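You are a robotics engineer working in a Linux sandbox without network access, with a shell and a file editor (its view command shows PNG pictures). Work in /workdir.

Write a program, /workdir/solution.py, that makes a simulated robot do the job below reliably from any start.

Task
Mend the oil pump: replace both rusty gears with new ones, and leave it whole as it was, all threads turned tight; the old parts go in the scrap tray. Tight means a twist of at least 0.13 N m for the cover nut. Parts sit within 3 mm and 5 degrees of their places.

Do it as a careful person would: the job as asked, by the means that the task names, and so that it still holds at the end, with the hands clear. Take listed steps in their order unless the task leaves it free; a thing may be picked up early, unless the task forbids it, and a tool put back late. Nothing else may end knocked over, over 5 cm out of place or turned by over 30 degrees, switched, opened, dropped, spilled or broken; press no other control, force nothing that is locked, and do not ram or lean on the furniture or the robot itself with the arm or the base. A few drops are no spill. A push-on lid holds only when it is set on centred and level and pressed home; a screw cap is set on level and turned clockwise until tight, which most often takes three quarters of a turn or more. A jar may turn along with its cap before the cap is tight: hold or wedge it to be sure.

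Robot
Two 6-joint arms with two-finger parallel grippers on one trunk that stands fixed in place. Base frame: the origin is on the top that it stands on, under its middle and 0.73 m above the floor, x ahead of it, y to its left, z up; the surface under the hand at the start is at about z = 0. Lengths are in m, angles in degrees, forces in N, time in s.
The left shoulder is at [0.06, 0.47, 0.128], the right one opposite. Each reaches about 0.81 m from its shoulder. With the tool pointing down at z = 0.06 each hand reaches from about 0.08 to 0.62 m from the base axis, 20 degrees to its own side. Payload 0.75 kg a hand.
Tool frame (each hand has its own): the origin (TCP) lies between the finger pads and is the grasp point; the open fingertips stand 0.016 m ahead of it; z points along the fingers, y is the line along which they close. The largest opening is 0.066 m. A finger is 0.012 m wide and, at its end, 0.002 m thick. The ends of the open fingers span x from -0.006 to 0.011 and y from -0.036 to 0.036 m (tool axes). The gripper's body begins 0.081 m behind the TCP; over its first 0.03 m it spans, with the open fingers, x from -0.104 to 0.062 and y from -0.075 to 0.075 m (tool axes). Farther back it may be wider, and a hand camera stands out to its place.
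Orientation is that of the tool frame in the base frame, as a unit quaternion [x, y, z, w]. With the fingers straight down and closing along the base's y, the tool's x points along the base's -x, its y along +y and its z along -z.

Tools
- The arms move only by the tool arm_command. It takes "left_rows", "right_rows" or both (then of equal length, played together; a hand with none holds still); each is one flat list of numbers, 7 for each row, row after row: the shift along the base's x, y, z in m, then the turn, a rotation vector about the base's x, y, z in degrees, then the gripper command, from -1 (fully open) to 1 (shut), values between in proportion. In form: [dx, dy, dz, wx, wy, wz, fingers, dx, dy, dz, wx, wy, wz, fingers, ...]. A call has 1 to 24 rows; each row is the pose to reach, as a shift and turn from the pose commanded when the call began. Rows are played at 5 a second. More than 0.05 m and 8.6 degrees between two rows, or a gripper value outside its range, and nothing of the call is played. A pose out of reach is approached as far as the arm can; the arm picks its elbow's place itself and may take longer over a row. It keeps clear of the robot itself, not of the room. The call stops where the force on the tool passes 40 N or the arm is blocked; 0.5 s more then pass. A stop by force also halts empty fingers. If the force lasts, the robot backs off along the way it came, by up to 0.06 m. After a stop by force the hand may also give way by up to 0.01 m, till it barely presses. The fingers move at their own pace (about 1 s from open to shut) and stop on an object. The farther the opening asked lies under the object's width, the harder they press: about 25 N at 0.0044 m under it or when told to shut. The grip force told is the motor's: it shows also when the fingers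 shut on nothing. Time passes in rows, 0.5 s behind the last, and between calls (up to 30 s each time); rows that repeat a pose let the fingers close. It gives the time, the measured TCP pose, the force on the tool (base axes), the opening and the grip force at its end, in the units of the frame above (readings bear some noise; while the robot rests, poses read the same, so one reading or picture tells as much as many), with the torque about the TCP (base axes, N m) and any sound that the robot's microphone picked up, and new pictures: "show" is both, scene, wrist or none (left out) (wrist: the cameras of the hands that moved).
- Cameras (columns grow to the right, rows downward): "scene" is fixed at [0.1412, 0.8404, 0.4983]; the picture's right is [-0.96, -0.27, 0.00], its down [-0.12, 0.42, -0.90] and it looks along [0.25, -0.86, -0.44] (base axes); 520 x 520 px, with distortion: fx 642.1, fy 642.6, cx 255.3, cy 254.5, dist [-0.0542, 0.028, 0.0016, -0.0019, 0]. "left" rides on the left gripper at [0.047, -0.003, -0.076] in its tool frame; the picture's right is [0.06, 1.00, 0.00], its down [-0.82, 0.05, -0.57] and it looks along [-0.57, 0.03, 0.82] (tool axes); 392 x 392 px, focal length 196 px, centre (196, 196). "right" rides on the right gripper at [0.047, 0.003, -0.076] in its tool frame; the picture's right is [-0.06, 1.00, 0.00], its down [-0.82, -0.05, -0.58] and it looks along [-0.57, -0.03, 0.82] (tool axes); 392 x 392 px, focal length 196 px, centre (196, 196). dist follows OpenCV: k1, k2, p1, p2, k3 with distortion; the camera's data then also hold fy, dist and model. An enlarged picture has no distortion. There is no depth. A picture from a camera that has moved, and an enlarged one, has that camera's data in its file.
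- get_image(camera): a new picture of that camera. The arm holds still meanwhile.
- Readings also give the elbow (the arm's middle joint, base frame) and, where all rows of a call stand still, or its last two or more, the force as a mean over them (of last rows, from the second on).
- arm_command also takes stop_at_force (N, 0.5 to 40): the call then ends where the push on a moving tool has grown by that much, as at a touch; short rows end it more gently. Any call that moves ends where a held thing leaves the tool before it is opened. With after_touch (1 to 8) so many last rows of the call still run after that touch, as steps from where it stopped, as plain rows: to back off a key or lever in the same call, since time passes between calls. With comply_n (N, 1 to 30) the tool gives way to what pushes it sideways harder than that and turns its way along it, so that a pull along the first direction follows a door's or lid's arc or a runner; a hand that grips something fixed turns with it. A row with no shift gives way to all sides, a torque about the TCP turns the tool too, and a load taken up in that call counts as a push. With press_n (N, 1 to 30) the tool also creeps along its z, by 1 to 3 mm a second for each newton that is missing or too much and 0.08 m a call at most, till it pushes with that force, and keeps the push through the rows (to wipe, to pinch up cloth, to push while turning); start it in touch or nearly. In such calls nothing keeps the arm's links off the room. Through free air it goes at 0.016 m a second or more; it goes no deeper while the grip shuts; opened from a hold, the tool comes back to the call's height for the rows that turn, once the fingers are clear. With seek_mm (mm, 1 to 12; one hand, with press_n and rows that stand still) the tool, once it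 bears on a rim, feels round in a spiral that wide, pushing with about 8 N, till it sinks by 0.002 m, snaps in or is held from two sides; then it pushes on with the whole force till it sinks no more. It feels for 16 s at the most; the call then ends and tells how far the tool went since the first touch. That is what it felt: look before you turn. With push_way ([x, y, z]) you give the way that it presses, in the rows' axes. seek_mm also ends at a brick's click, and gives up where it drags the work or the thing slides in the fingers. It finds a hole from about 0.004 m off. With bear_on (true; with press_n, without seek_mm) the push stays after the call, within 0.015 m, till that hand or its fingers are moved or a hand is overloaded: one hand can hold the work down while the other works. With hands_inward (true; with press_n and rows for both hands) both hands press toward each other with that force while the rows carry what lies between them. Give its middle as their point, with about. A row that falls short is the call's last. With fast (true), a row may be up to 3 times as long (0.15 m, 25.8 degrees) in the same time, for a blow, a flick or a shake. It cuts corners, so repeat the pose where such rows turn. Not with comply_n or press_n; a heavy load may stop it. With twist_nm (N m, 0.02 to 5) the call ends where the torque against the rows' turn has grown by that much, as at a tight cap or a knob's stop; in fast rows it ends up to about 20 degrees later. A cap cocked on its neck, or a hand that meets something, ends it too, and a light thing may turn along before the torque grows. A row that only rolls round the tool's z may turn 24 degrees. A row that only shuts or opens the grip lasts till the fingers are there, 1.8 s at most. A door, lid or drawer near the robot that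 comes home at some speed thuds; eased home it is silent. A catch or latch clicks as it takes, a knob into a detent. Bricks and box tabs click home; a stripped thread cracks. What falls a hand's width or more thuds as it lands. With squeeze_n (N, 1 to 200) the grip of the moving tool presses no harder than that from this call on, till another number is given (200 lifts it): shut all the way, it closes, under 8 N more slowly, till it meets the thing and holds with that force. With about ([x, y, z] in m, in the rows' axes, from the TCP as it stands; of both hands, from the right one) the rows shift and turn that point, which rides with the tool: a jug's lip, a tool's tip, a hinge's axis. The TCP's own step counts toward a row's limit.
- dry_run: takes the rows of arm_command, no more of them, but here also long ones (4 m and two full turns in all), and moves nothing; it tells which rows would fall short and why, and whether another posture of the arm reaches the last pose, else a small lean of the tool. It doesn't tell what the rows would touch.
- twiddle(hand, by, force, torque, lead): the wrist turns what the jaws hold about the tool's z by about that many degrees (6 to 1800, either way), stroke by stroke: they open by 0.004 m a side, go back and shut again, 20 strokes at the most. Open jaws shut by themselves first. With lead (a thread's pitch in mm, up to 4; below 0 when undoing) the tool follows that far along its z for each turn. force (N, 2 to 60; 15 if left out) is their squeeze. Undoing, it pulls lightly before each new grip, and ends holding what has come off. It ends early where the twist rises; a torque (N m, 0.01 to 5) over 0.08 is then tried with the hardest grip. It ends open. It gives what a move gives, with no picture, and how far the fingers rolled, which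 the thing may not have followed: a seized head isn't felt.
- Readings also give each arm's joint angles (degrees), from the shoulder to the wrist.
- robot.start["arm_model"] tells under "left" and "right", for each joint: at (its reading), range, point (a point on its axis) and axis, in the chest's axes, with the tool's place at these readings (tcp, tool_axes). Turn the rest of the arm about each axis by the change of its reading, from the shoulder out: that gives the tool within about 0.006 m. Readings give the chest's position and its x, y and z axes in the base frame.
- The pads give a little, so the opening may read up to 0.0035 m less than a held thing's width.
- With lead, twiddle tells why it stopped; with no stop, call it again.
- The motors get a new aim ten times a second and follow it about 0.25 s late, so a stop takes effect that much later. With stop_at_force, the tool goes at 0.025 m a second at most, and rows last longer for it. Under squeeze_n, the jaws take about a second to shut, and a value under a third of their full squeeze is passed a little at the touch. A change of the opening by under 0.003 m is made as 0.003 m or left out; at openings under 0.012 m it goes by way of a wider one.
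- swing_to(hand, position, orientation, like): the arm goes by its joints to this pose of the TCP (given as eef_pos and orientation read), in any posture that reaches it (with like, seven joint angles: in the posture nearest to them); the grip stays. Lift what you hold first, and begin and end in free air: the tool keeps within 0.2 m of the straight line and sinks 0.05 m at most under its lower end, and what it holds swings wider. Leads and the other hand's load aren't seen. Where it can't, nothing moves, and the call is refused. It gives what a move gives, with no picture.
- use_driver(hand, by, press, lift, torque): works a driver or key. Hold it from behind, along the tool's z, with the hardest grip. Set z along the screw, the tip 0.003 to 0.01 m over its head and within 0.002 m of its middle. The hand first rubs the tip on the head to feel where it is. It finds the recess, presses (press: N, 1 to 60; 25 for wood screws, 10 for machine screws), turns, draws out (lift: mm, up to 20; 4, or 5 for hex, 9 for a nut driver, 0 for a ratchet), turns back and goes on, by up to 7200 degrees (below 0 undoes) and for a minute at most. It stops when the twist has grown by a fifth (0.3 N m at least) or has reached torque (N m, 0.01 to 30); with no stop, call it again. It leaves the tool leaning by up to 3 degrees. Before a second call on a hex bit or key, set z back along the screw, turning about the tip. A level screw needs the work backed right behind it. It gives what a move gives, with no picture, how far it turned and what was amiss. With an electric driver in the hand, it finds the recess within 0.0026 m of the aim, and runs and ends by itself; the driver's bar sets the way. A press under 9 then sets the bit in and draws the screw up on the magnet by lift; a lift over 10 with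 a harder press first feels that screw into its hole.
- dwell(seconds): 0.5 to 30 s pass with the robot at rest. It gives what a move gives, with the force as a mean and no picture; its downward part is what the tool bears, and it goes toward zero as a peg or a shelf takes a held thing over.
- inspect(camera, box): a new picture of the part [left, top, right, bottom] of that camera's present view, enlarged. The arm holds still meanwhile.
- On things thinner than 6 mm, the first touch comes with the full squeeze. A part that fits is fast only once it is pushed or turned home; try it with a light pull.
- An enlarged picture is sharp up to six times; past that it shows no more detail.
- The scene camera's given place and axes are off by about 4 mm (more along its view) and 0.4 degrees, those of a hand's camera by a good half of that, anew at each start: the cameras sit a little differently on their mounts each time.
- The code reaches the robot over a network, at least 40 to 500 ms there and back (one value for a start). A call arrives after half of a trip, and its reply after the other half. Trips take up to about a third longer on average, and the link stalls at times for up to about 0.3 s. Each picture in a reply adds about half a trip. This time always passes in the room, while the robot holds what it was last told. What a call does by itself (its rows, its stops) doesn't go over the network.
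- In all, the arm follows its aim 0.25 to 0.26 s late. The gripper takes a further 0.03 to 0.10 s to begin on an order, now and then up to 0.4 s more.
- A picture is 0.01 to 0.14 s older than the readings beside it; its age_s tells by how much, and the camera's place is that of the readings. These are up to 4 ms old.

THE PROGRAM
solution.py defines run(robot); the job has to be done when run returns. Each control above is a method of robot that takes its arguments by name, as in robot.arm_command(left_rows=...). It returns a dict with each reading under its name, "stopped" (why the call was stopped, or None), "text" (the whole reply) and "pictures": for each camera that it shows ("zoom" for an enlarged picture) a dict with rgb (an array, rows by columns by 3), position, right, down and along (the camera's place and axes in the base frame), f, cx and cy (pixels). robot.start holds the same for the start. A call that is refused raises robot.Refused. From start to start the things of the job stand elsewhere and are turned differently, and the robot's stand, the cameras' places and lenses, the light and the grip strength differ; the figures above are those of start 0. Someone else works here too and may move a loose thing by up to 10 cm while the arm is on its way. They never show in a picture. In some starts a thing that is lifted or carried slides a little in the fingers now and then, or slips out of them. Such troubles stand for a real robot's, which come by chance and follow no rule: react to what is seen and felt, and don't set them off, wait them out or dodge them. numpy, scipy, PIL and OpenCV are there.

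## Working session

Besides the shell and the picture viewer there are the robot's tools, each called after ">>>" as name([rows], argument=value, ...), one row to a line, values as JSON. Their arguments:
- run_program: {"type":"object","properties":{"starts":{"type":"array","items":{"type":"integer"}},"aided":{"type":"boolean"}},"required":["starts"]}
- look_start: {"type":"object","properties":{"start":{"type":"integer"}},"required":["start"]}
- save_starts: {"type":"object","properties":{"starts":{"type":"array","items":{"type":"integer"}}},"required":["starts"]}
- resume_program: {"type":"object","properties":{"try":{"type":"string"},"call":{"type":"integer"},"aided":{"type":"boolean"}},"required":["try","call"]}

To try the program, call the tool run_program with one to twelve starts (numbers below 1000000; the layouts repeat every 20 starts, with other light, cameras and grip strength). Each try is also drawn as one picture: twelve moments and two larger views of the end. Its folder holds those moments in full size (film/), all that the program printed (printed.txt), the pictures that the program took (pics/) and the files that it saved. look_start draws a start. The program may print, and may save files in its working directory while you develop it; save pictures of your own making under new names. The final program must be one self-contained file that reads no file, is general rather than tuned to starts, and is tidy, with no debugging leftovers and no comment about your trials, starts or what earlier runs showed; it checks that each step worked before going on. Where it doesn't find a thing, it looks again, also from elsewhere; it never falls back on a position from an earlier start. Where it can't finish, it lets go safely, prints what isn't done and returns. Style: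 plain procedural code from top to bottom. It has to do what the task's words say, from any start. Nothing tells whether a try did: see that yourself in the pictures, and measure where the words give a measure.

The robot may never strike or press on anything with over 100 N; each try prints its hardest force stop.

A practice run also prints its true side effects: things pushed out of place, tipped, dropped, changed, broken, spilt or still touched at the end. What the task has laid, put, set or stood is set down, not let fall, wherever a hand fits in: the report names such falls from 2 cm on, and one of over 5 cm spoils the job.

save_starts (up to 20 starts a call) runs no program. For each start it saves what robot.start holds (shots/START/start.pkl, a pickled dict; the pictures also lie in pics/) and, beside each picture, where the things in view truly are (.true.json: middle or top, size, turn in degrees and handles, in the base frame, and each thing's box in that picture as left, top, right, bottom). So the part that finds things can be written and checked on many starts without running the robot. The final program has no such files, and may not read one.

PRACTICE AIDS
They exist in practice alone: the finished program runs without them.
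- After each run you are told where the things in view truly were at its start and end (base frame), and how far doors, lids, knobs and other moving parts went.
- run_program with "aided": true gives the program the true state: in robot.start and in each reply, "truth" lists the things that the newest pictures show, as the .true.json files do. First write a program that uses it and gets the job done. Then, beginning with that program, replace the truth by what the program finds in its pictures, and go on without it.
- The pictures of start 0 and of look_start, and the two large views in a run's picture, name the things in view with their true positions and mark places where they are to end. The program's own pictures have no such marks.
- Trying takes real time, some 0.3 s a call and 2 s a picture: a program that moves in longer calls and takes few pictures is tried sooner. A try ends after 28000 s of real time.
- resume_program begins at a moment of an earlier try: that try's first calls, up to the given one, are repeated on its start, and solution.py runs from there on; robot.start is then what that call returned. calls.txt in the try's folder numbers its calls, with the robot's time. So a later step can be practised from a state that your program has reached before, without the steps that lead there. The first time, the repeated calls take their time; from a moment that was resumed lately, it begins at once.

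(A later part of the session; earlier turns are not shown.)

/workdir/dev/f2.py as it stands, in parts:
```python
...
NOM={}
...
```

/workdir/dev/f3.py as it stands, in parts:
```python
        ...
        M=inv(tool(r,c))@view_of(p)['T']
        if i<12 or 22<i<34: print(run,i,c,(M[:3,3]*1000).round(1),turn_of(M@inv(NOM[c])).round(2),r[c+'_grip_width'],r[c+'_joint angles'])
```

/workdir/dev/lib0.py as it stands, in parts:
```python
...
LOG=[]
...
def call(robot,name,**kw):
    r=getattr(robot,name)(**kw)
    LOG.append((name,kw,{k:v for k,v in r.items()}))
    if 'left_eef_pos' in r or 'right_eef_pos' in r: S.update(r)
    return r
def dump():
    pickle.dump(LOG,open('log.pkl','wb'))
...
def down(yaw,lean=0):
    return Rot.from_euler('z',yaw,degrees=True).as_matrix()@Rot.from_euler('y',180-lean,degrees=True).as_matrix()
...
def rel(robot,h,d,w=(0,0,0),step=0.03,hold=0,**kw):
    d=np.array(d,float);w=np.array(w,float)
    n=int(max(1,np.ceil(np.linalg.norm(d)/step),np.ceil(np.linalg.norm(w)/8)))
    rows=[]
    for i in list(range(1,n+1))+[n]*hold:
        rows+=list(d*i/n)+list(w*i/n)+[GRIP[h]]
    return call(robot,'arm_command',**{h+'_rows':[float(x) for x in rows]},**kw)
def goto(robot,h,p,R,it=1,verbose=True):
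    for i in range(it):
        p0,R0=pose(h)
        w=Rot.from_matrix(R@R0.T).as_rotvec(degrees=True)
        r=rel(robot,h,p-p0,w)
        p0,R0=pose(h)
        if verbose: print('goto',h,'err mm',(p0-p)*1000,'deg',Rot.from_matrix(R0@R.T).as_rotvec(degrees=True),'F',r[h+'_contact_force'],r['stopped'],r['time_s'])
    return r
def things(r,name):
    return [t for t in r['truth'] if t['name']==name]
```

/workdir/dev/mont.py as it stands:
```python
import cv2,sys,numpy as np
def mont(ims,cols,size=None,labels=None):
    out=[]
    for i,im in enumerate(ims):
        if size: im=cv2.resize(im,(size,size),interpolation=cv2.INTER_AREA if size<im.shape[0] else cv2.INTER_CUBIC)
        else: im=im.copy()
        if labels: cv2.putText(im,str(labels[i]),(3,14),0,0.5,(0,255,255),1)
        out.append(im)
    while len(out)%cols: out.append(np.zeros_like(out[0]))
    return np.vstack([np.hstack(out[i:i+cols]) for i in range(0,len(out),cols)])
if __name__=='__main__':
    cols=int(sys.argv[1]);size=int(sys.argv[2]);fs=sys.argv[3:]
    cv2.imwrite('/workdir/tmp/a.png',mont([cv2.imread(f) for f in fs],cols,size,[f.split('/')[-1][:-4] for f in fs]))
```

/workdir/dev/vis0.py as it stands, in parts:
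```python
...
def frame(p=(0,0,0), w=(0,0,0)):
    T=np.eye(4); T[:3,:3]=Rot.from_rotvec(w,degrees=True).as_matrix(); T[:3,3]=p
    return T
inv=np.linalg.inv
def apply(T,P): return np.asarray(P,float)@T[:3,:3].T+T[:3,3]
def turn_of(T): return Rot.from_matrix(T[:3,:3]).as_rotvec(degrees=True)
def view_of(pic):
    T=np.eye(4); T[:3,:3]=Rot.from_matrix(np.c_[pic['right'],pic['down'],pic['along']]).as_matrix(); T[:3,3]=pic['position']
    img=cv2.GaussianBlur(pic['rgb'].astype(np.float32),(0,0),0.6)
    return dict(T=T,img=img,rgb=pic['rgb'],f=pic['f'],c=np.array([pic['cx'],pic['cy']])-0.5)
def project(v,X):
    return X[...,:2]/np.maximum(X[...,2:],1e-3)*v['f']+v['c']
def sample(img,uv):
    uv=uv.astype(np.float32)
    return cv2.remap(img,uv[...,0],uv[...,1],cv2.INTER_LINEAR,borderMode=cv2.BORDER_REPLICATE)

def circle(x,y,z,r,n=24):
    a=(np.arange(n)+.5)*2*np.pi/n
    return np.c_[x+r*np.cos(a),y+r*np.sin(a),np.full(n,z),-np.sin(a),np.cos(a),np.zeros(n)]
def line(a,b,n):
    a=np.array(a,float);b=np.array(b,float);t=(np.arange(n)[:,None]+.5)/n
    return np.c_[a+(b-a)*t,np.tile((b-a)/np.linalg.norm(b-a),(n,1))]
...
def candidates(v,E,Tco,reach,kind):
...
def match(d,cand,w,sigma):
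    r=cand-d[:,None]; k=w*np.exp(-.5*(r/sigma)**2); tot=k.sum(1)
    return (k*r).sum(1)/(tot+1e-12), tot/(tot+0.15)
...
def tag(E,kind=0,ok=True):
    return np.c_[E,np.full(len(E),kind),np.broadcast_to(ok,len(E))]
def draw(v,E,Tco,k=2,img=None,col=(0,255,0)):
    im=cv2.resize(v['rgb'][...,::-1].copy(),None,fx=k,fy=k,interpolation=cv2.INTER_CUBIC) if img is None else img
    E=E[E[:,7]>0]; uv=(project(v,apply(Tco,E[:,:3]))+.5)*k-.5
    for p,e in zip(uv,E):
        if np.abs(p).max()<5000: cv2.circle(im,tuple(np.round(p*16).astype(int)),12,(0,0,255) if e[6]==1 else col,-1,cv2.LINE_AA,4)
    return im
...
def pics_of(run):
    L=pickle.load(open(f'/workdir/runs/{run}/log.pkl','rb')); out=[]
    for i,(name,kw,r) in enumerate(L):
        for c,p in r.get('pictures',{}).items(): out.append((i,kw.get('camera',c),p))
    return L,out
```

```bash
cd /workdir; cat > dev/f4.py <<'EOF'
import sys; sys.path.insert(0,'dev')
from f2 import *
roll=pickle.load(open('tmp/roll.pkl','rb'))
sets=[]
for run in('004_start14','004_start15'):
    L,pics=pics_of(run)
    for h in('right','left'):
        vs=[]
        for i,c,p in pics[3:]:
            if c!=h: continue
            j=i
            while h+'_grip_width' not in L[j][2]: j-=1
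            vs.append((view_of(p),L[j][2][h+'_grip_width']))
        sets.append((run,h,[x for x in vs[4:] if x[1]>0.01]))
        print([w for v,w in vs[4:]])
for s in range(20):
    d=pickle.load(open(f'shots/{s}/start.pkl','rb'))
    for h in('right','left'): sets.append((s,h,[(view_of(d['pictures'][h]),d[h+'_grip_width'])]))
# triangulate first guesses
x=roll['004_start14','right']; M=frame((x[0]/1000,x[1]/1000,0),(x[2],x[3],0))@NOM['right']
def ray(u,v):
    d=np.array([(u/2-196)/195.5,(v/2-196)/195.5,1]); return M[:3,:3]@d
def tri(a,b,dw=(0.0659-0.033)/2):
    da,db=ray(*a),ray(*b); t=np.linalg.lstsq(np.c_[da,-db],[0,-dw,0],rcond=None)[0]
    return (M[:3,3]+da*t[0])*[1,-1,1]-[0,0.0659/2,0]
A=tri((261,317),(326,313));B=tri((269,349),(331,346));C=tri((235,378),(308,373));D=tri((110,712),(229,708));F=tri((75,506),(200,503));G=tri((155,700),(250,710))
print(np.array([A,B,C,D,F,G])*1000)
def at_z(u,v,z):
    d=ray(u,v); return (M[:3,3]+d*(z-M[2,3])/d[2])*[1,-1,1]-[0,0.0659/2,0]
lines=np.array([[A,B],[B,B+(G-B)*.9],[A,at_z(0,401,-.025)],[C,C+(D-C)*.6]])*1000
free=[(0,0,1),(0,0,2),(0,1,1),(0,1,2)]+[(i,j,k) for i in(1,2,3) for j in(0,1) for k in(0,1)]
NS=[6,30,24,12]
def model(lines,w):
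    E=np.vstack([line(a+(b-a)*.12,b-(b-a)*.08,n) for (a,b),n in zip(lines/1000,NS)]); E[:,1]+=w/2
    return tag(np.vstack([E,E*[1,-1,1,1,-1,1]]))
mounts=np.zeros((len(sets),6))
def Tco(h,m): return inv(frame(NOM[h][:3,3]+m[:3]/1000,m[3:])@frame(w=turn_of(NOM[h])))
def coarse_f(v,w,h):
    best=(-1,0); E=model(lines,w); g=cv2.GaussianBlur(np.log(v['img'].mean(2)+15),(0,0),1.2); Gd=np.dstack([cv2.Sobel(g,5,1,0),cv2.Sobel(g,5,0,1)])
    for dx in np.arange(-4,4.1,.8):
      for dy in np.arange(-4,4.1,.8):
        for dz in np.arange(-4,4.1,1):
            T=Tco(h,np.r_[dx,dy,dz,0,0,0]); X=apply(T,E[:,:3]); uv=project(v,X); t=project(v,X+1e-4*E[:,3:6]@T[:3,:3].T)-uv; t/=np.linalg.norm(t,axis=1)[:,None]
            gg=sample(Gd,uv[None])[0]; sc=np.sqrt(np.abs(gg[:,0]*t[:,1]-gg[:,1]*t[:,0])).mean()
            if sc>best[0]: best=(sc,np.r_[dx,dy,dz,0,0,0])
    return best[1]
def solve(idx,sgs):
  global lines
  for sg in sgs:
    obs=[]
    for k in idx:
        name,h,vs=sets[k]
        for v,w in vs:
            E=model(lines,w);T=Tco(h,mounts[k]); n,cand,wt,ins=candidates(v,E,T,int(3*sg+1),E[:,6])
            d=(n*project(v,apply(T,E[:,:3]))).sum(1); r,wt=match(d,cand,wt,sg); obs.append((k,v,w,n,d+r,np.sqrt(wt)))
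    nf=len(free); A=np.zeros((nf+6*len(sets),)*2); b=np.zeros(len(A)); rr=[]
    for k,v,w,n,d,sw in obs:
        h=sets[k][1]
        f=lambda l,m:(n*project(v,apply(Tco(h,m),model(l,w)[:,:3]))).sum(1)
        f0=f(lines,mounts[k]); J=[]
        for q in free:
            l=lines.copy(); l[q]+=.01; J.append((f(l,mounts[k])-f0)/.01)
        for q in range(6): J.append((f(lines,mounts[k]+.01*np.eye(6)[q])-f0)/.01)
        J=np.array(J).T*sw[:,None]/.3; r=(d-f0)*sw/.3; ix=np.r_[:nf,nf+6*k:nf+6*k+6]; A[np.ix_(ix,ix)]+=J.T@J; b[ix]+=J.T@r; rr.append(np.sqrt((r*r).sum()/(sw**2).sum())*.3)
    pri=np.r_[np.full(nf,1/25),np.tile([1/1.3**2]*3+[1/.15**2]*3,len(sets))]*10
    x0=np.r_[np.zeros(nf),mounts.ravel()]
    x=np.linalg.solve(A+np.diag(pri),b-pri*x0)
    for q,dx in zip(free,x): lines[q]+=dx
    mounts[:]+=x[nf:].reshape(-1,6)
  print(np.round(rr,2)); print(lines.reshape(-1,6).round(2))
mounts[0,:2]=x[:2]
solve([0],[3,3,2,2,1,1,.7])
for k in range(1,len(sets)): mounts[k]=coarse_f(*sets[k][2][0],sets[k][1])
solve(range(len(sets)),[2,2,1.5,1,1,.7,.7,.7])
for k in range(4):
    name,h,_=sets[k]; x=roll[name,h]; Mr=frame((x[0]/1000,x[1]/1000,0),(x[2],x[3],0))@NOM[h]
    print(name,h,mounts[k].round(2),'start pic',mounts[4+2*int(name[-2:])+(h=='left')].round(2),'roll',((Mr[:3,3]-NOM[h][:3,3])*1000).round(2),x[2:].round(2))
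for o in(0,1): print(mounts[4+o::2].mean(0),mounts[4+o::2].std(0))
cv2.imwrite('tmp/a.png',mont([draw(sets[k][2][j][0],model(lines,sets[k][2][j][1]),Tco(sets[k][1],mounts[k])) for k,j in((1,0),(15,0))],2))
EOF
python3 dev/f4.py
```

```text
[0.0659, 0.0659, 0.05, 0.0331, 0.0331, 0.0169, 0.0]
[0.0659, 0.0659, 0.05, 0.0331, 0.0331, 0.0169, 0.0]
[0.0661, 0.0661, 0.0502, 0.0331, 0.0331, 0.0171, 0.0]
[0.0661, 0.0661, 0.0502, 0.0331, 0.0331, 0.0171, 0.0]
[[  7.3142   0.076   16.204 ]
 [ -1.635    0.143   15.9136]
 [  0.8733   2.537   -1.7968]
 [-17.7959   6.9692 -56.3151]
 [  7.6718   7.8812 -42.1438]
 [-30.3231   8.5443 -51.1648]]
[0.16 0.18 0.17 0.14 0.27 0.28]
[[  7.31  -0.02  15.14  -1.63  -0.08  15.06]
 [ -0.48  -0.22  15.91 -22.23   5.86 -44.46]
 [  8.73   1.18  16.2   16.84  19.71 -25.  ]
 [  3.13   1.67  -1.8   -9.22   5.1  -34.51]]
[0.17 0.23 0.17 0.14 0.3  0.26 0.27 0.26 0.22 0.22 0.32 0.31 0.19 0.31 0.17 0.23 0.26 0.26 0.29 0.25 0.25 0.26 0.26 0.26 0.18 0.65 0.26 0.37 0.26 0.43 0.14 0.27 0.19 0.2  0.14 0.26 0.26 0.25 0.2
 0.32 0.21 0.27 0.25 0.21 0.27 0.21 0.17 0.19 0.18 0.24 0.31 0.21 0.15 0.25 0.24 0.27 0.21 0.26 0.2  0.26 0.19 0.16 0.21 0.3 ]
[[  7.31   0.01  16.43  -1.63  -0.09  16.2 ]
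 [ -1.93  -0.11  15.91 -24.03   6.07 -44.46]
 [  7.57   2.36  16.2   15.9   20.21 -25.  ]
 [  1.32   1.89  -1.8  -10.47   5.07 -34.51]]
004_start14 right [-1.14  0.07  1.1   0.14 -0.01  0.04] start pic [-1.25 -0.09  1.32  0.05  0.04  0.02] roll [-1.09  0.16 -0.14] [0.11 0.18]
004_start14 left [ 0.21 -1.59 -1.15  0.1  -0.07 -0.17] start pic [ 0.05 -1.62 -0.67  0.07  0.01 -0.16] roll [ 0.17 -1.21 -0.19] [0.19 0.22]
004_start15 right [-0.13  1.97 -0.52  0.11  0.02  0.13] start pic [-0.15  1.69 -0.26  0.    0.02  0.06] roll [-0.09  1.89 -0.14] [0.15 0.18]
004_start15 left [-1.42 -0.84  2.64 -0.08 -0.06 -0.03] start pic [-1.52 -0.78  3.06 -0.03  0.02 -0.03] roll [-1.6  -0.64 -0.17] [-0.05  0.22]
[-0.3587  0.7111 -0.9195 -0.0053 -0.0103  0.046 ] [1.9297 1.1827 2.2579 0.0808 0.0408 0.0959]
[ 0.4827  0.274   0.8163 -0.0359  0.0161  0.0315] [1.7703 1.1661 3.0167 0.0843 0.0464 0.1913]
```

View /workdir/tmp/a.png

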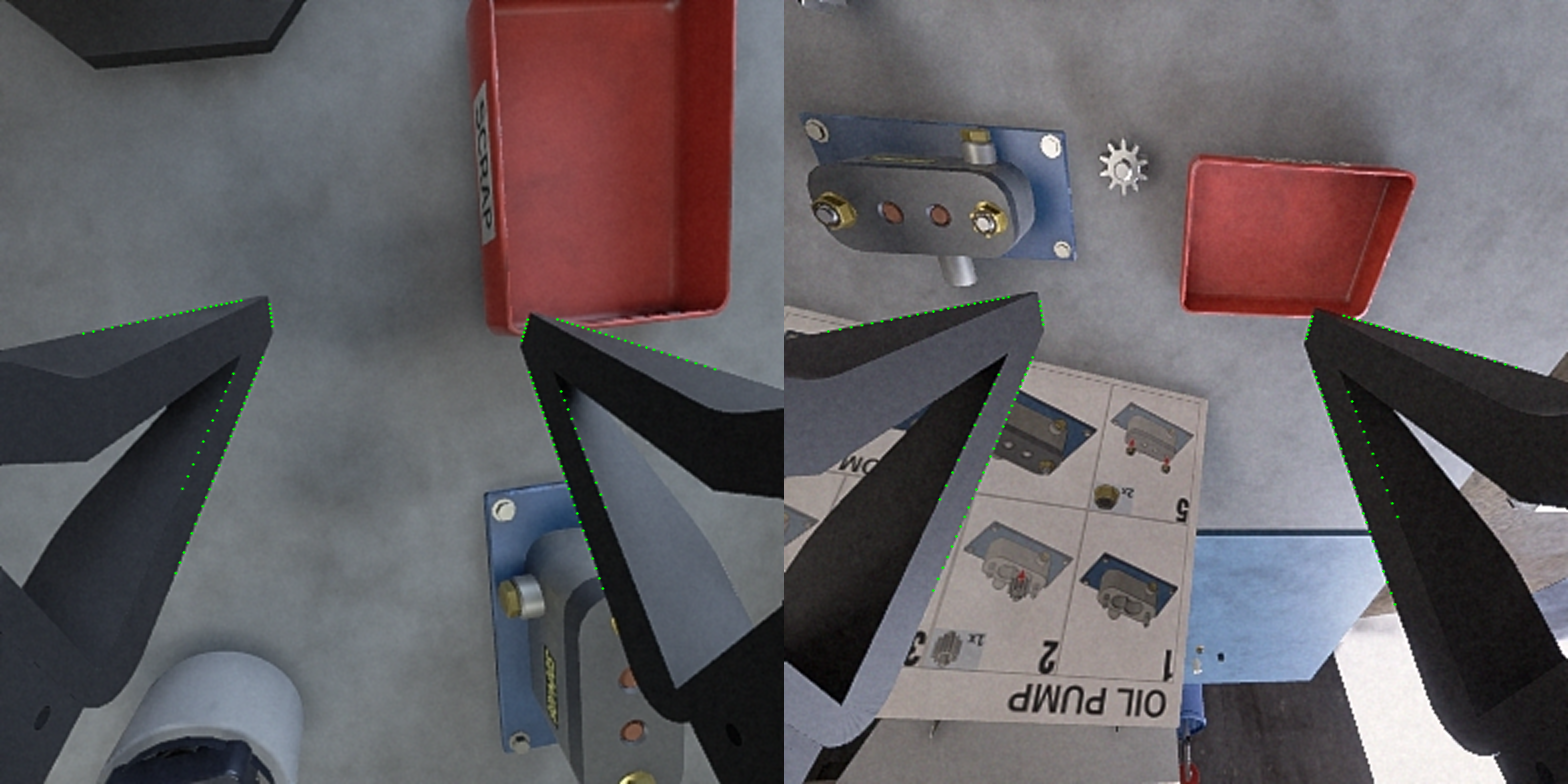

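```bash
cd /workdir
cat > dev/kin0.py <<'EOF'
import sys; sys.path.insert(0,'/workdir/dev')
from vis0 import *
J6=[0,1,3,4,5,6]
def arm_of(start,h):
    m=start['arm_model'][h]; o=np.array(start['chest position'])
    T=np.eye(4);T[:3,:3]=Rot.from_matrix(np.array(m['tool_axes']).T).as_matrix();T[:3,3]=m['tcp']+o
    ax=np.array(m['axis'])[J6]; ax/=np.linalg.norm(ax,axis=1)[:,None]
    return dict(q0=np.array(m['at'])[J6],pt=np.array(m['point'])[J6]+o,ax=ax,T0=T,rng=np.array(m['range'])[J6])
def fk(a,q):
    T=np.eye(4);P=[];A=[]
    for p,x,d in zip(a['pt'],a['ax'],q-a['q0']):
        P.append(apply(T,p));A.append(T[:3,:3]@x)
        S=frame(w=x*d);S[:3,3]=p-S[:3,:3]@p;T=T@S
    T=T@a['T0'];A=np.array(A)
    return T,np.vstack([np.cross(A,T[:3,3]-np.array(P)).T*np.pi/180,A.T])
def diff(A,B): return np.r_[A[:3,3]-B[:3,3],Rot.from_matrix(A[:3,:3]@B[:3,:3].T).as_rotvec(degrees=True)]
def ik(a,T,q):
    q=np.array(q,float)
    for i in range(12):
        F,J=fk(a,q);dq=np.linalg.solve(J,diff(T,F));q+=dq*min(1,20/np.abs(dq).max())
        if np.abs(dq).max()<1e-4:break
    return q
def tool(r,h):
    T=np.eye(4);T[:3,:3]=Rot.from_quat(r[h+'_orientation']).as_matrix();T[:3,3]=r[h+'_eef_pos'];return T
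EOF
cat > dev/k1.py <<'EOF'
from kin0 import *
import matplotlib; matplotlib.use('Agg'); import matplotlib.pyplot as plt
L=pickle.load(open('/workdir/runs/003_start3/log.pkl','rb')); st=L[0][2]; h='right'
a=arm_of(st,h); C=tool(st,h); out=[]; fe=[]
for name,kw,r in L[1:]:
    if name!='arm_command' or h+'_rows' not in kw: continue
    row=kw[h+'_rows'][-7:]; C=C.copy(); C[:3,3]+=row[:3]; C[:3,:3]=Rot.from_rotvec(row[3:6],degrees=True).as_matrix()@C[:3,:3]
    qr=np.array(r[h+'_joint angles'])[J6]; q=ik(a,tool(r,h),qr); c=ik(a,C,qr); J=fk(a,q)[1]
    tau=J[:3].T@r[h+'_contact_force']*180/np.pi+J[3:].T@r[h+'_moment']
    out.append(np.r_[q,c-q,tau]); fe.append(q-qr)
out=np.array(out); print(np.mean(fe,0),np.std(fe,0))
fig,ax=plt.subplots(6,2,figsize=(15,12))
for j in range(6):
    ax[j,0].plot(out[:,6+j],'.-'); ax[j,0].plot(np.clip(np.diff(out[:,j],prepend=out[0,j]),-.5,.5),'r.'); ax[j,0].grid()
    ax[j,1].plot(out[:,6+j],out[:,12+j],'.')
plt.tight_layout();plt.savefig('/workdir/tmp/a.png',dpi=90)
EOF
cd dev; python3 k1.py
```

```text
Traceback (most recent call last):
  File "/workdir/dev/k1.py", line 2, in <module>
    import matplotlib; matplotlib.use('Agg'); import matplotlib.pyplot as plt
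    ^^^^^^^^^^^^^^^^^
ModuleNotFoundError: No module named 'matplotlib'
```

View /workdir/tmp/a.png

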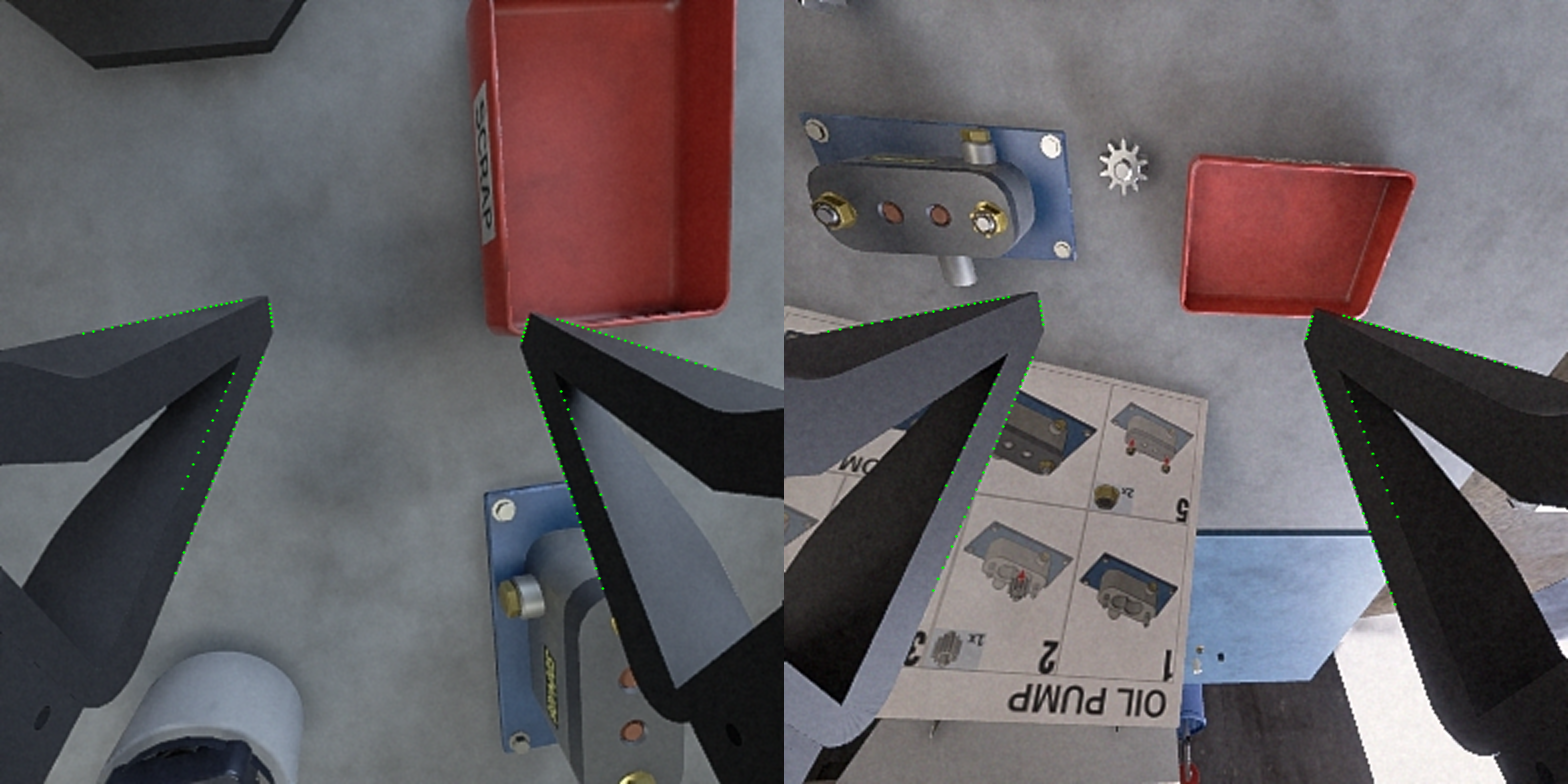

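```bash
cd /workdir; cat >> dev/mont.py <<'EOF'
def plot(series,w=700,h=170,title=''):
    im=np.full((h,w,3),255,np.uint8)
    xs=np.concatenate([np.asarray(s[0],float) for s in series]);ys=np.concatenate([np.asarray(s[1],float) for s in series])
    x0,x1,y0,y1=xs.min(),xs.max()+1e-9,ys.min(),ys.max()+1e-9
    f=lambda x,y:(int(45+(x-x0)/(x1-x0)*(w-55)),int(h-14-(y-y0)/(y1-y0)*(h-24)))
    for y in np.linspace(y0,y1,5): cv2.line(im,f(x0,y),f(x1,y),(225,225,225));cv2.putText(im,f'{y:.2f}',(0,f(x0,y)[1]+4),0,.38,(0,0,0))
    for x in np.linspace(x0,x1,6): cv2.putText(im,f'{x:.2f}',(f(x,y0)[0]-25,h-2),0,.35,(0,0,0))
    if y0<0<y1: cv2.line(im,f(x0,0),f(x1,0),(150,150,150))
    for (x,y,ln),col in zip(series,[(200,0,0),(0,0,220),(0,150,0),(0,140,200),(150,0,150),(0,0,0)]):
        pts=[f(a,b) for a,b in zip(x,y)]
        for p in pts: cv2.circle(im,p,2,col,-1)
        if ln: cv2.polylines(im,[np.array(pts)],False,col)
    cv2.putText(im,title,(60,12),0,.45,(0,0,0))
    return im
EOF
cd dev; python3 - <<'EOF'
s=open('k1.py').read()
s=s.replace("import matplotlib; matplotlib.use('Agg'); import matplotlib.pyplot as plt","from mont import *")
s=s[:s.index('fig,ax')]+'''
t=np.arange(len(out))
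cv2.imwrite('/workdir/tmp/a.png',np.vstack([np.hstack([plot([(t,out[:,6+j],1),(t,np.clip(np.diff(out[:,j],prepend=out[0,j]),-.5,.5),0)],1000),plot([(out[:,6+j],out[:,12+j],0)],350)]) for j in range(6)]))
'''
open('k1.py','w').write(s)
EOF
python3 k1.py
```

```text
[-0.0089  0.0612 -0.1185  0.014   0.0436  0.0111] [0.0365 0.0433 0.0717 0.0459 0.0716 0.0515]
```

View /workdir/tmp/a.png

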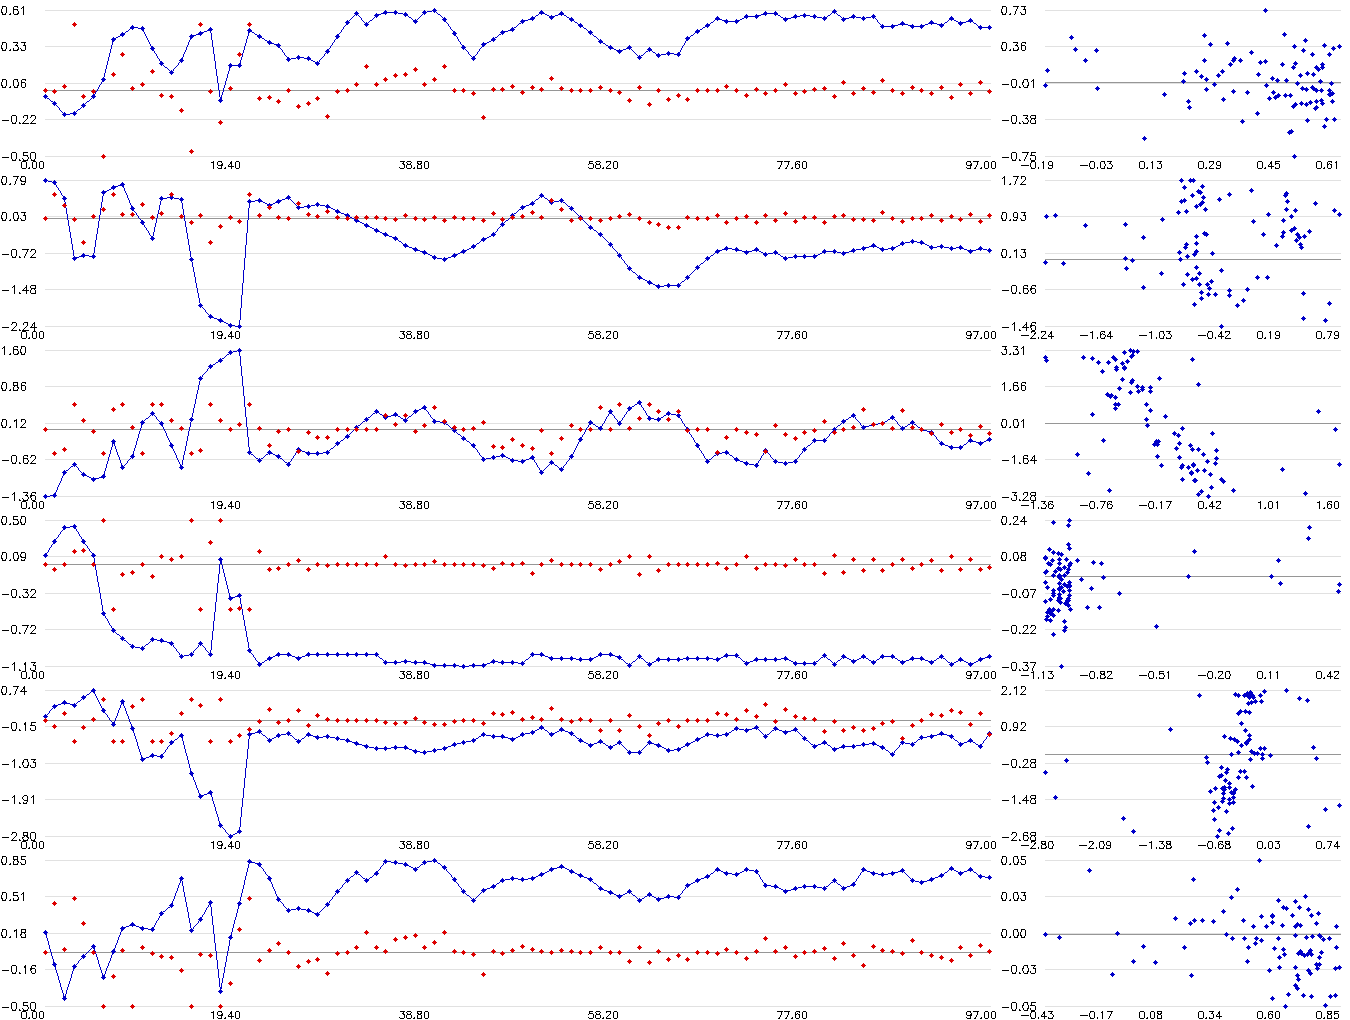

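```bash
cd /workdir; cat > dev/e3.py <<'EOF'
def run(robot):
    S.update(robot.start); LOG.append(('start',{},robot.start))
    c=things(robot.start,'pump cover')[0]; c0=np.array(c['centre']); c0[2]=0
    rng=np.random.default_rng(int(abs(c0[0])*1000))
    goto(robot,'left',np.array([0.25,0.3,0.24]),down(0),verbose=False)
    for h,sg in (('right',1),('left',-1)):
        sh=np.array([.06,-.47*sg])
        n=0
        while n<12:
            far=n%2
            p=c0+[rng.uniform(-.06,.03),-sg*(rng.uniform(.12,.26) if far else rng.uniform(-.03,.05)),rng.uniform(.13,.2)]
            if np.linalg.norm(p[:2]-sh)>.55: continue
            yaw=rng.uniform(60,110) if far else rng.uniform(0,110)
            goto(robot,h,p,down(sg*yaw,rng.uniform(-10,10)),verbose=False); n+=1
            call(robot,'inspect',camera=h,box=[48,0,344,296])
            for k in range(2): rel(robot,h,rng.uniform(-.015,.015,3),rng.uniform(-3,3,3))
        for k in range(6):
            p=np.array([rng.uniform(.12,.3),-sg*rng.uniform(.12,.33),rng.uniform(.1,.2)])
            goto(robot,h,p,down(sg*rng.uniform(0,110)),verbose=False)
        goto(robot,h,np.array([0.25,-0.3*sg,0.24]),down(0),verbose=False)
    dump()
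EOF
cat dev/lib0.py dev/e3.py > solution.py
```

```text
(no output)
```

>>> run_program(starts=[0,4,15,18], aided=true)

```text
start 0: the program ran to its end; ended at 136 s after 111 calls; force stops 0; side effects: none; picture: runs/005_start0/film.png
truly, at the start (base frame, m): bright gear middle [0.249, -0.365, 0.027], turned -69.0 degrees; bright gear middle [0.396, -0.014, 0.027], turned -167.0 degrees; pump cover middle [0.284, 0.031, 0.059], turned -100.0 degrees; cover nut middle [0.293, 0.079, 0.072], turned -100.0 degrees; cover nut middle [0.275, -0.017, 0.072], turned -100.0 degrees; rusty gear middle [0.287, 0.046, 0.039], turned -100.0 degrees; rusty gear middle [0.281, 0.016, 0.039], turned -82.0 degrees; w scrap top [0.353, 0.293, 0.004], turned -100.0 degrees; gear board middle [0.258, -0.218, 0.01], turned -100.0 degrees; leaflet middle [0.555, 0.039, 0.133], turned -101.0 degrees; scrap tray middle [0.353, 0.293, 0.018], turned -100.0 degrees
truly, at the end (base frame, m): bright gear middle [0.249, -0.365, 0.027], turned -69.0 degrees; bright gear middle [0.396, -0.014, 0.027], turned -167.0 degrees; pump cover middle [0.284, 0.031, 0.059], turned -100.0 degrees; cover nut middle [0.293, 0.079, 0.072], turned -100.0 degrees; cover nut middle [0.275, -0.017, 0.072], turned -100.0 degrees; rusty gear middle [0.287, 0.046, 0.039], turned -100.0 degrees; rusty gear middle [0.281, 0.016, 0.039], turned -82.0 degrees; w scrap top [0.353, 0.293, 0.004], turned -100.0 degrees; gear board middle [0.258, -0.218, 0.01], turned -100.0 degrees; scrap tray middle [0.353, 0.293, 0.018], turned -100.0 degrees; leaflet middle [0.555, 0.039, 0.133], turned -101.0 degrees

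start 4: the program ran to its end; ended at 116 s after 111 calls; force stops 0; side effects: none; picture: runs/005_start4/film.png
truly, at the start (base frame, m): bright gear middle [0.113, -0.098, 0.027], turned -50.0 degrees; bright gear middle [0.297, -0.187, 0.027], turned -170.0 degrees; pump cover middle [0.271, -0.061, 0.059], turned -82.0 degrees; cover nut middle [0.264, -0.013, 0.072], turned -82.0 degrees; cover nut middle [0.278, -0.11, 0.072], turned -82.0 degrees; rusty gear middle [0.269, -0.046, 0.039], turned -82.0 degrees; rusty gear middle [0.273, -0.076, 0.039], turned -64.0 degrees; w scrap top [0.253, 0.209, 0.004], turned -82.0 degrees; gear board middle [0.326, -0.306, 0.01], turned -82.0 degrees; leaflet middle [0.572, -0.121, 0.133], turned -83.0 degrees; scrap tray middle [0.253, 0.209, 0.018], turned -82.0 degrees
truly, at the end (base frame, m): bright gear middle [0.113, -0.098, 0.027], turned -50.0 degrees; bright gear middle [0.297, -0.187, 0.027], turned -170.0 degrees; pump cover middle [0.271, -0.061, 0.059], turned -82.0 degrees; cover nut middle [0.264, -0.013, 0.072], turned -82.0 degrees; cover nut middle [0.278, -0.11, 0.072], turned -82.0 degrees; rusty gear middle [0.269, -0.046, 0.039], turned -82.0 degrees; rusty gear middle [0.273, -0.076, 0.039], turned -64.0 degrees; w scrap top [0.253, 0.209, 0.004], turned -82.0 degrees; gear board middle [0.326, -0.306, 0.01], turned -82.0 degrees; scrap tray middle [0.253, 0.209, 0.018], turned -82.0 degrees; leaflet middle [0.572, -0.121, 0.133], turned -83.0 degrees

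start 15: the program ran to its end; ended at 138 s after 111 calls; force stops 0; side effects: none; picture: runs/005_start15/film.png
truly, at the start (base frame, m): bright gear middle [0.184, -0.249, 0.027], turned 123.0 degrees; bright gear middle [0.239, -0.342, 0.027], turned 0.0 degrees; pump cover middle [0.255, 0.03, 0.059], turned -84.0 degrees; cover nut middle [0.249, 0.079, 0.072], turned -84.0 degrees; cover nut middle [0.26, -0.018, 0.072], turned -84.0 degrees; rusty gear middle [0.253, 0.046, 0.039], turned -84.0 degrees; rusty gear middle [0.257, 0.015, 0.039], turned -66.0 degrees; w scrap top [0.244, 0.301, 0.004], turned -84.0 degrees; gear board middle [0.303, -0.216, 0.01], turned -84.0 degrees; leaflet middle [0.529, 0.011, 0.133], turned -79.0 degrees; scrap tray middle [0.244, 0.301, 0.018], turned -84.0 degrees
truly, at the end (base frame, m): bright gear middle [0.184, -0.249, 0.027], turned 123.0 degrees; bright gear middle [0.239, -0.342, 0.027], turned 0.0 degrees; pump cover middle [0.255, 0.03, 0.059], turned -84.0 degrees; cover nut middle [0.249, 0.079, 0.072], turned -84.0 degrees; cover nut middle [0.26, -0.018, 0.072], turned -84.0 degrees; rusty gear middle [0.253, 0.046, 0.039], turned -84.0 degrees; rusty gear middle [0.257, 0.015, 0.039], turned -66.0 degrees; w scrap top [0.244, 0.301, 0.004], turned -84.0 degrees; scrap tray middle [0.244, 0.301, 0.018], turned -84.0 degrees; gear board middle [0.303, -0.216, 0.01], turned -84.0 degrees; leaflet middle [0.529, 0.011, 0.133], turned -79.0 degrees

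start 18: the program ran to its end; ended at 136 s after 111 calls; force stops 0; side effects: none; picture: runs/005_start18/film.png
truly, at the start (base frame, m): bright gear middle [0.214, -0.111, 0.027], turned 148.0 degrees; bright gear middle [0.257, -0.263, 0.027], turned 72.0 degrees; pump cover middle [0.319, -0.035, 0.059], turned -85.0 degrees; cover nut middle [0.315, 0.013, 0.072], turned -85.0 degrees; cover nut middle [0.324, -0.084, 0.072], turned -85.0 degrees; rusty gear middle [0.318, -0.02, 0.039], turned -85.0 degrees; rusty gear middle [0.321, -0.051, 0.039], turned -67.0 degrees; w scrap top [0.315, 0.235, 0.004], turned -85.0 degrees; gear board middle [0.361, -0.283, 0.01], turned -85.0 degrees; scrap tray middle [0.315, 0.235, 0.018], turned -85.0 degrees; leaflet middle [0.601, -0.048, 0.133], turned -98.0 degrees
truly, at the end (base frame, m): bright gear middle [0.214, -0.111, 0.027], turned 148.0 degrees; bright gear middle [0.257, -0.263, 0.027], turned 72.0 degrees; pump cover middle [0.319, -0.035, 0.059], turned -85.0 degrees; cover nut middle [0.315, 0.013, 0.072], turned -85.0 degrees; cover nut middle [0.324, -0.084, 0.072], turned -85.0 degrees; rusty gear middle [0.318, -0.02, 0.039], turned -85.0 degrees; rusty gear middle [0.321, -0.051, 0.039], turned -67.0 degrees; w scrap top [0.315, 0.235, 0.004], turned -85.0 degrees; scrap tray middle [0.315, 0.235, 0.018], turned -85.0 degrees; gear board middle [0.361, -0.283, 0.01], turned -85.0 degrees
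```

```bash
cd /workdir; cat > dev/k2.py <<'EOF'
from kin0 import *
from mont import *
from scipy.optimize import least_squares
import glob
def levers(a,q):
    """gravity torque basis per joint: unit masses at elbow, wrist, tcp and an offset along tool x"""
    T,J=fk(a,q); Tm=np.eye(4);P=[];A=[]
    for p,x,d in zip(a['pt'],a['ax'],q-a['q0']):
        P.append(apply(Tm,p));A.append(Tm[:3,:3]@x); S=frame(w=x*d);S[:3,3]=p-S[:3,:3]@p;Tm=Tm@S
    P=np.array(P);A=np.array(A)
    tq=lambda vec,upto:np.array([np.cross(v,[0,0,-1])@A[j] if j<=upto else 0 for j,v in enumerate(np.broadcast_to(vec,(6,3)))])
    return np.array([tq(P[2]-P[1],1),tq(P[4]-P[2],2),tq(T[:3,3]-P[4],5),tq(T[:3,0],5)]).T
if __name__=='__main__':
  allv=[]
  for run in sorted(glob.glob('/workdir/runs/005*')):
    L=pickle.load(open(run+'/log.pkl','rb')); st=L[0][2]
    for h in('right','left'):
        a=arm_of(st,h); C=tool(st,h); C[:3,:3]=np.diag([-1,1,-1]); C[2,3]+=.006; rec=[]; qp=a['q0']
        for name,kw,r in L[1:]:
            if name!='arm_command' or h+'_rows' not in kw: continue
            row=kw[h+'_rows'][-7:]; C=C.copy(); C[:3,3]+=row[:3]; C[:3,:3]=Rot.from_rotvec(row[3:6],degrees=True).as_matrix()@C[:3,:3]
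            qr=np.array(r[h+'_joint angles'])[J6]; q=ik(a,tool(r,h),qr); c=ik(a,C,qr); J=fk(a,q)[1]
            if r['stopped'] or 'short' in r['text']: print(run,h,r['stopped'],[l for l in r['text'].split('\n') if 'short' in l])
            rec.append((q,c-q,q-qp,inv(J),levers(a,q),len(kw[h+'_rows'])//7)); qp=q
        q,e,dq,Ji,Lv,nr=[np.array(x) for x in zip(*rec)]; ok=np.abs(dq)>.6
        def res(x):
            off=Ji@np.r_[x[:3]/1000,x[3:6]]
            g=np.zeros_like(e); g[:,1]=Lv[:,1,0]*x[12]+Lv[:,1,1]*x[13]+Lv[:,1,2]*x[14]; g[:,2]=Lv[:,2,1]*x[15]+Lv[:,2,2]*x[16]
            g[:,3]=Lv[:,3,2]*x[17]+Lv[:,3,3]*x[18]; g[:,4]=Lv[:,4,2]*x[19]+Lv[:,4,3]*x[20]
            return e+off+g-np.sign(dq)*x[6:12]
        s=least_squares(lambda x:np.r_[res(x)[ok],x[3:6]*3],np.zeros(21),loss='soft_l1',f_scale=.1); r=res(s.x)
        print(run[-8:],h,'off',s.x[:6].round(1),'b',s.x[6:12].round(2),'g',s.x[12:].round(2),'\n      mad',np.array([np.median(np.abs(r[ok[:,j],j])) for j in range(6)]).round(3),'sd',np.array([np.std(r[ok[:,j],j]) for j in range(6)]).round(2))
        allv.append((dq,r+np.sign(dq)*s.x[6:12],Lv))
  dq,e,Lv=[np.concatenate(x) for x in zip(*allv)]
  cv2.imwrite('/workdir/tmp/a.png',np.vstack([np.hstack([plot([(np.arcsinh(dq[:,j]*2),e[:,j],0)],600),plot([(Lv[:,j].sum(1)-Lv[:,j,3] if j else np.arange(len(e)),e[:,j],0)],500)]) for j in range(6)]))
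EOF
cd dev; python3 k2.py
```

```text
/workdir/runs/005_start0 right None ['right hand out of reach, approached as far as the arm can: row 1 (row 1: the arm is stretched; short by 0.005 m and 1.0 degrees)']
/workdir/runs/005_start0 right None ['right hand out of reach, approached as far as the arm can: row 1 (row 1: the arm is stretched; short by 0.013 m and 1.0 degrees)']
/workdir/runs/005_start0 right None ['right hand out of reach, approached as far as the arm can: row 1 (row 1: the arm is stretched; short by 0.017 m and 2.0 degrees)']
5_start0 right off [ 1.9 -3.8  7.4 -0.  -0.1  0.8] b [-0.24  0.58 -0.51  0.21  0.02  0.03] g [10.75 -9.87 38.47 16.83 64.7  -3.02  0.63 42.88  4.7 ] 
      mad [0.51  0.85  2.377 0.311 1.103 0.95 ] sd [0.88 3.61 6.72 0.44 3.47 1.63]
5_start0 left off [-1.6  2.   0.  -0.   0.1 -0.3] b [0.12 0.76 0.56 0.17 0.27 0.19] g [ 2.54  2.53 -2.42  0.11  3.39  3.19  0.1  -0.82 -0.16] 
      mad [0.1   0.066 0.135 0.098 0.134 0.112] sd [0.17 0.2  0.22 0.16 0.2  0.19]
/workdir/runs/005_start15 right None ['right hand out of reach, approached as far as the arm can: row 9 (row 9: the arm is stretched; short by 0.01 m and 1.0 degrees)']
/workdir/runs/005_start15 right None ['right hand out of reach, approached as far as the arm can: row 1 (row 1: the arm is stretched; short by 0.012 m and 1.0 degrees)']
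/workdir/runs/005_start15 right None ['right hand out of reach, approached as far as the arm can: row 1 (row 1: the arm is stretched; short by 0.007 m and 2.0 degrees)']
_start15 right off [-0.7 -5.5 15.1  0.7  0.6 -0.6] b [-0.17  1.26  0.94  0.14  0.35  0.26] g [12.26 -9.23 11.52 20.26  0.29 -0.86 -1.07  5.23  2.29] 
      mad [0.198 2.103 2.988 0.225 0.554 0.447] sd [0.48 2.35 3.3  0.44 1.34 0.71]
_start15 left off [-1.4  2.6  1.2 -0.   0.1 -0.3] b [0.15 0.65 0.5  0.18 0.14 0.25] g [ 2.86  2.31 10.47  0.15 -4.37  2.45  0.25 -1.46  0.  ] 
      mad [0.149 0.142 0.106 0.074 0.145 0.165] sd [0.21 0.27 0.22 0.14 0.27 0.26]
_start18 right off [ 0.1 -0.1  0.8  0.   0.1  0.3] b [0.09 0.72 0.56 0.16 0.25 0.29] g [ 2.62  1.78  0.09  2.05  3.29  5.04 -0.06  0.86  0.16] 
      mad [0.077 0.11  0.11  0.093 0.132 0.08 ] sd [0.11 0.23 0.35 0.13 0.24 0.18]
/workdir/runs/005_start18 left None ['left hand out of reach, approached as far as the arm can: row 5 (row 5: the arm is stretched; short by 0.01 m and 1.0 degrees)']
/workdir/runs/005_start18 left None ['left hand out of reach, approached as far as the arm can: row 1 (row 1: the arm is stretched; short by 0.011 m and 5.0 degrees)']
/workdir/runs/005_start18 left None ['left hand out of reach, approached as far as the arm can: row 7 (row 7: the arm is stretched; short by 0.007 m and 1.0 degrees)']
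/workdir/runs/005_start18 left None ['left hand out of reach, approached as far as the arm can: row 1 (row 1: the arm is stretched; short by 0.012 m and 1.0 degrees)']
/workdir/runs/005_start18 left None ['left hand out of reach, approached as far as the arm can: row 1 (row 1: the arm is stretched; short by 0.01 m and 2.0 degrees)']
_start18 left off [ 5.7  4.9 12.2  0.  -1.7  0. ] b [-0.02  1.09  0.25  0.25  0.63  0.15] g [  19.74  -18.01  -12.03   22.23  173.21   12.8     3.32 -100.43    5.12] 
      mad [0.563 2.058 2.711 0.585 2.147 0.642] sd [1.49 2.76 4.18 1.35 3.05 1.62]
5_start4 right off [-0.5 -0.8  0.5  0.   0.   0.2] b [0.15 0.63 0.46 0.15 0.25 0.23] g [ 2.81  1.79  3.36  1.74 -3.75  0.32  0.27  3.44  0.38] 
      mad [0.088 0.165 0.122 0.088 0.123 0.13 ] sd [0.17 0.3  0.23 0.14 0.22 0.2 ]
5_start4 left off [-1.   3.6  4.9 -0.   0.1 -0.4] b [0.12 0.76 0.79 0.16 0.33 0.22] g [  2.56   1.68   5.21   3.1  -10.13   7.21   0.33   2.52   0.7 ] 
      mad [0.106 0.256 0.342 0.117 0.169 0.229] sd [0.19 0.74 1.44 0.16 0.7  0.3 ]
```

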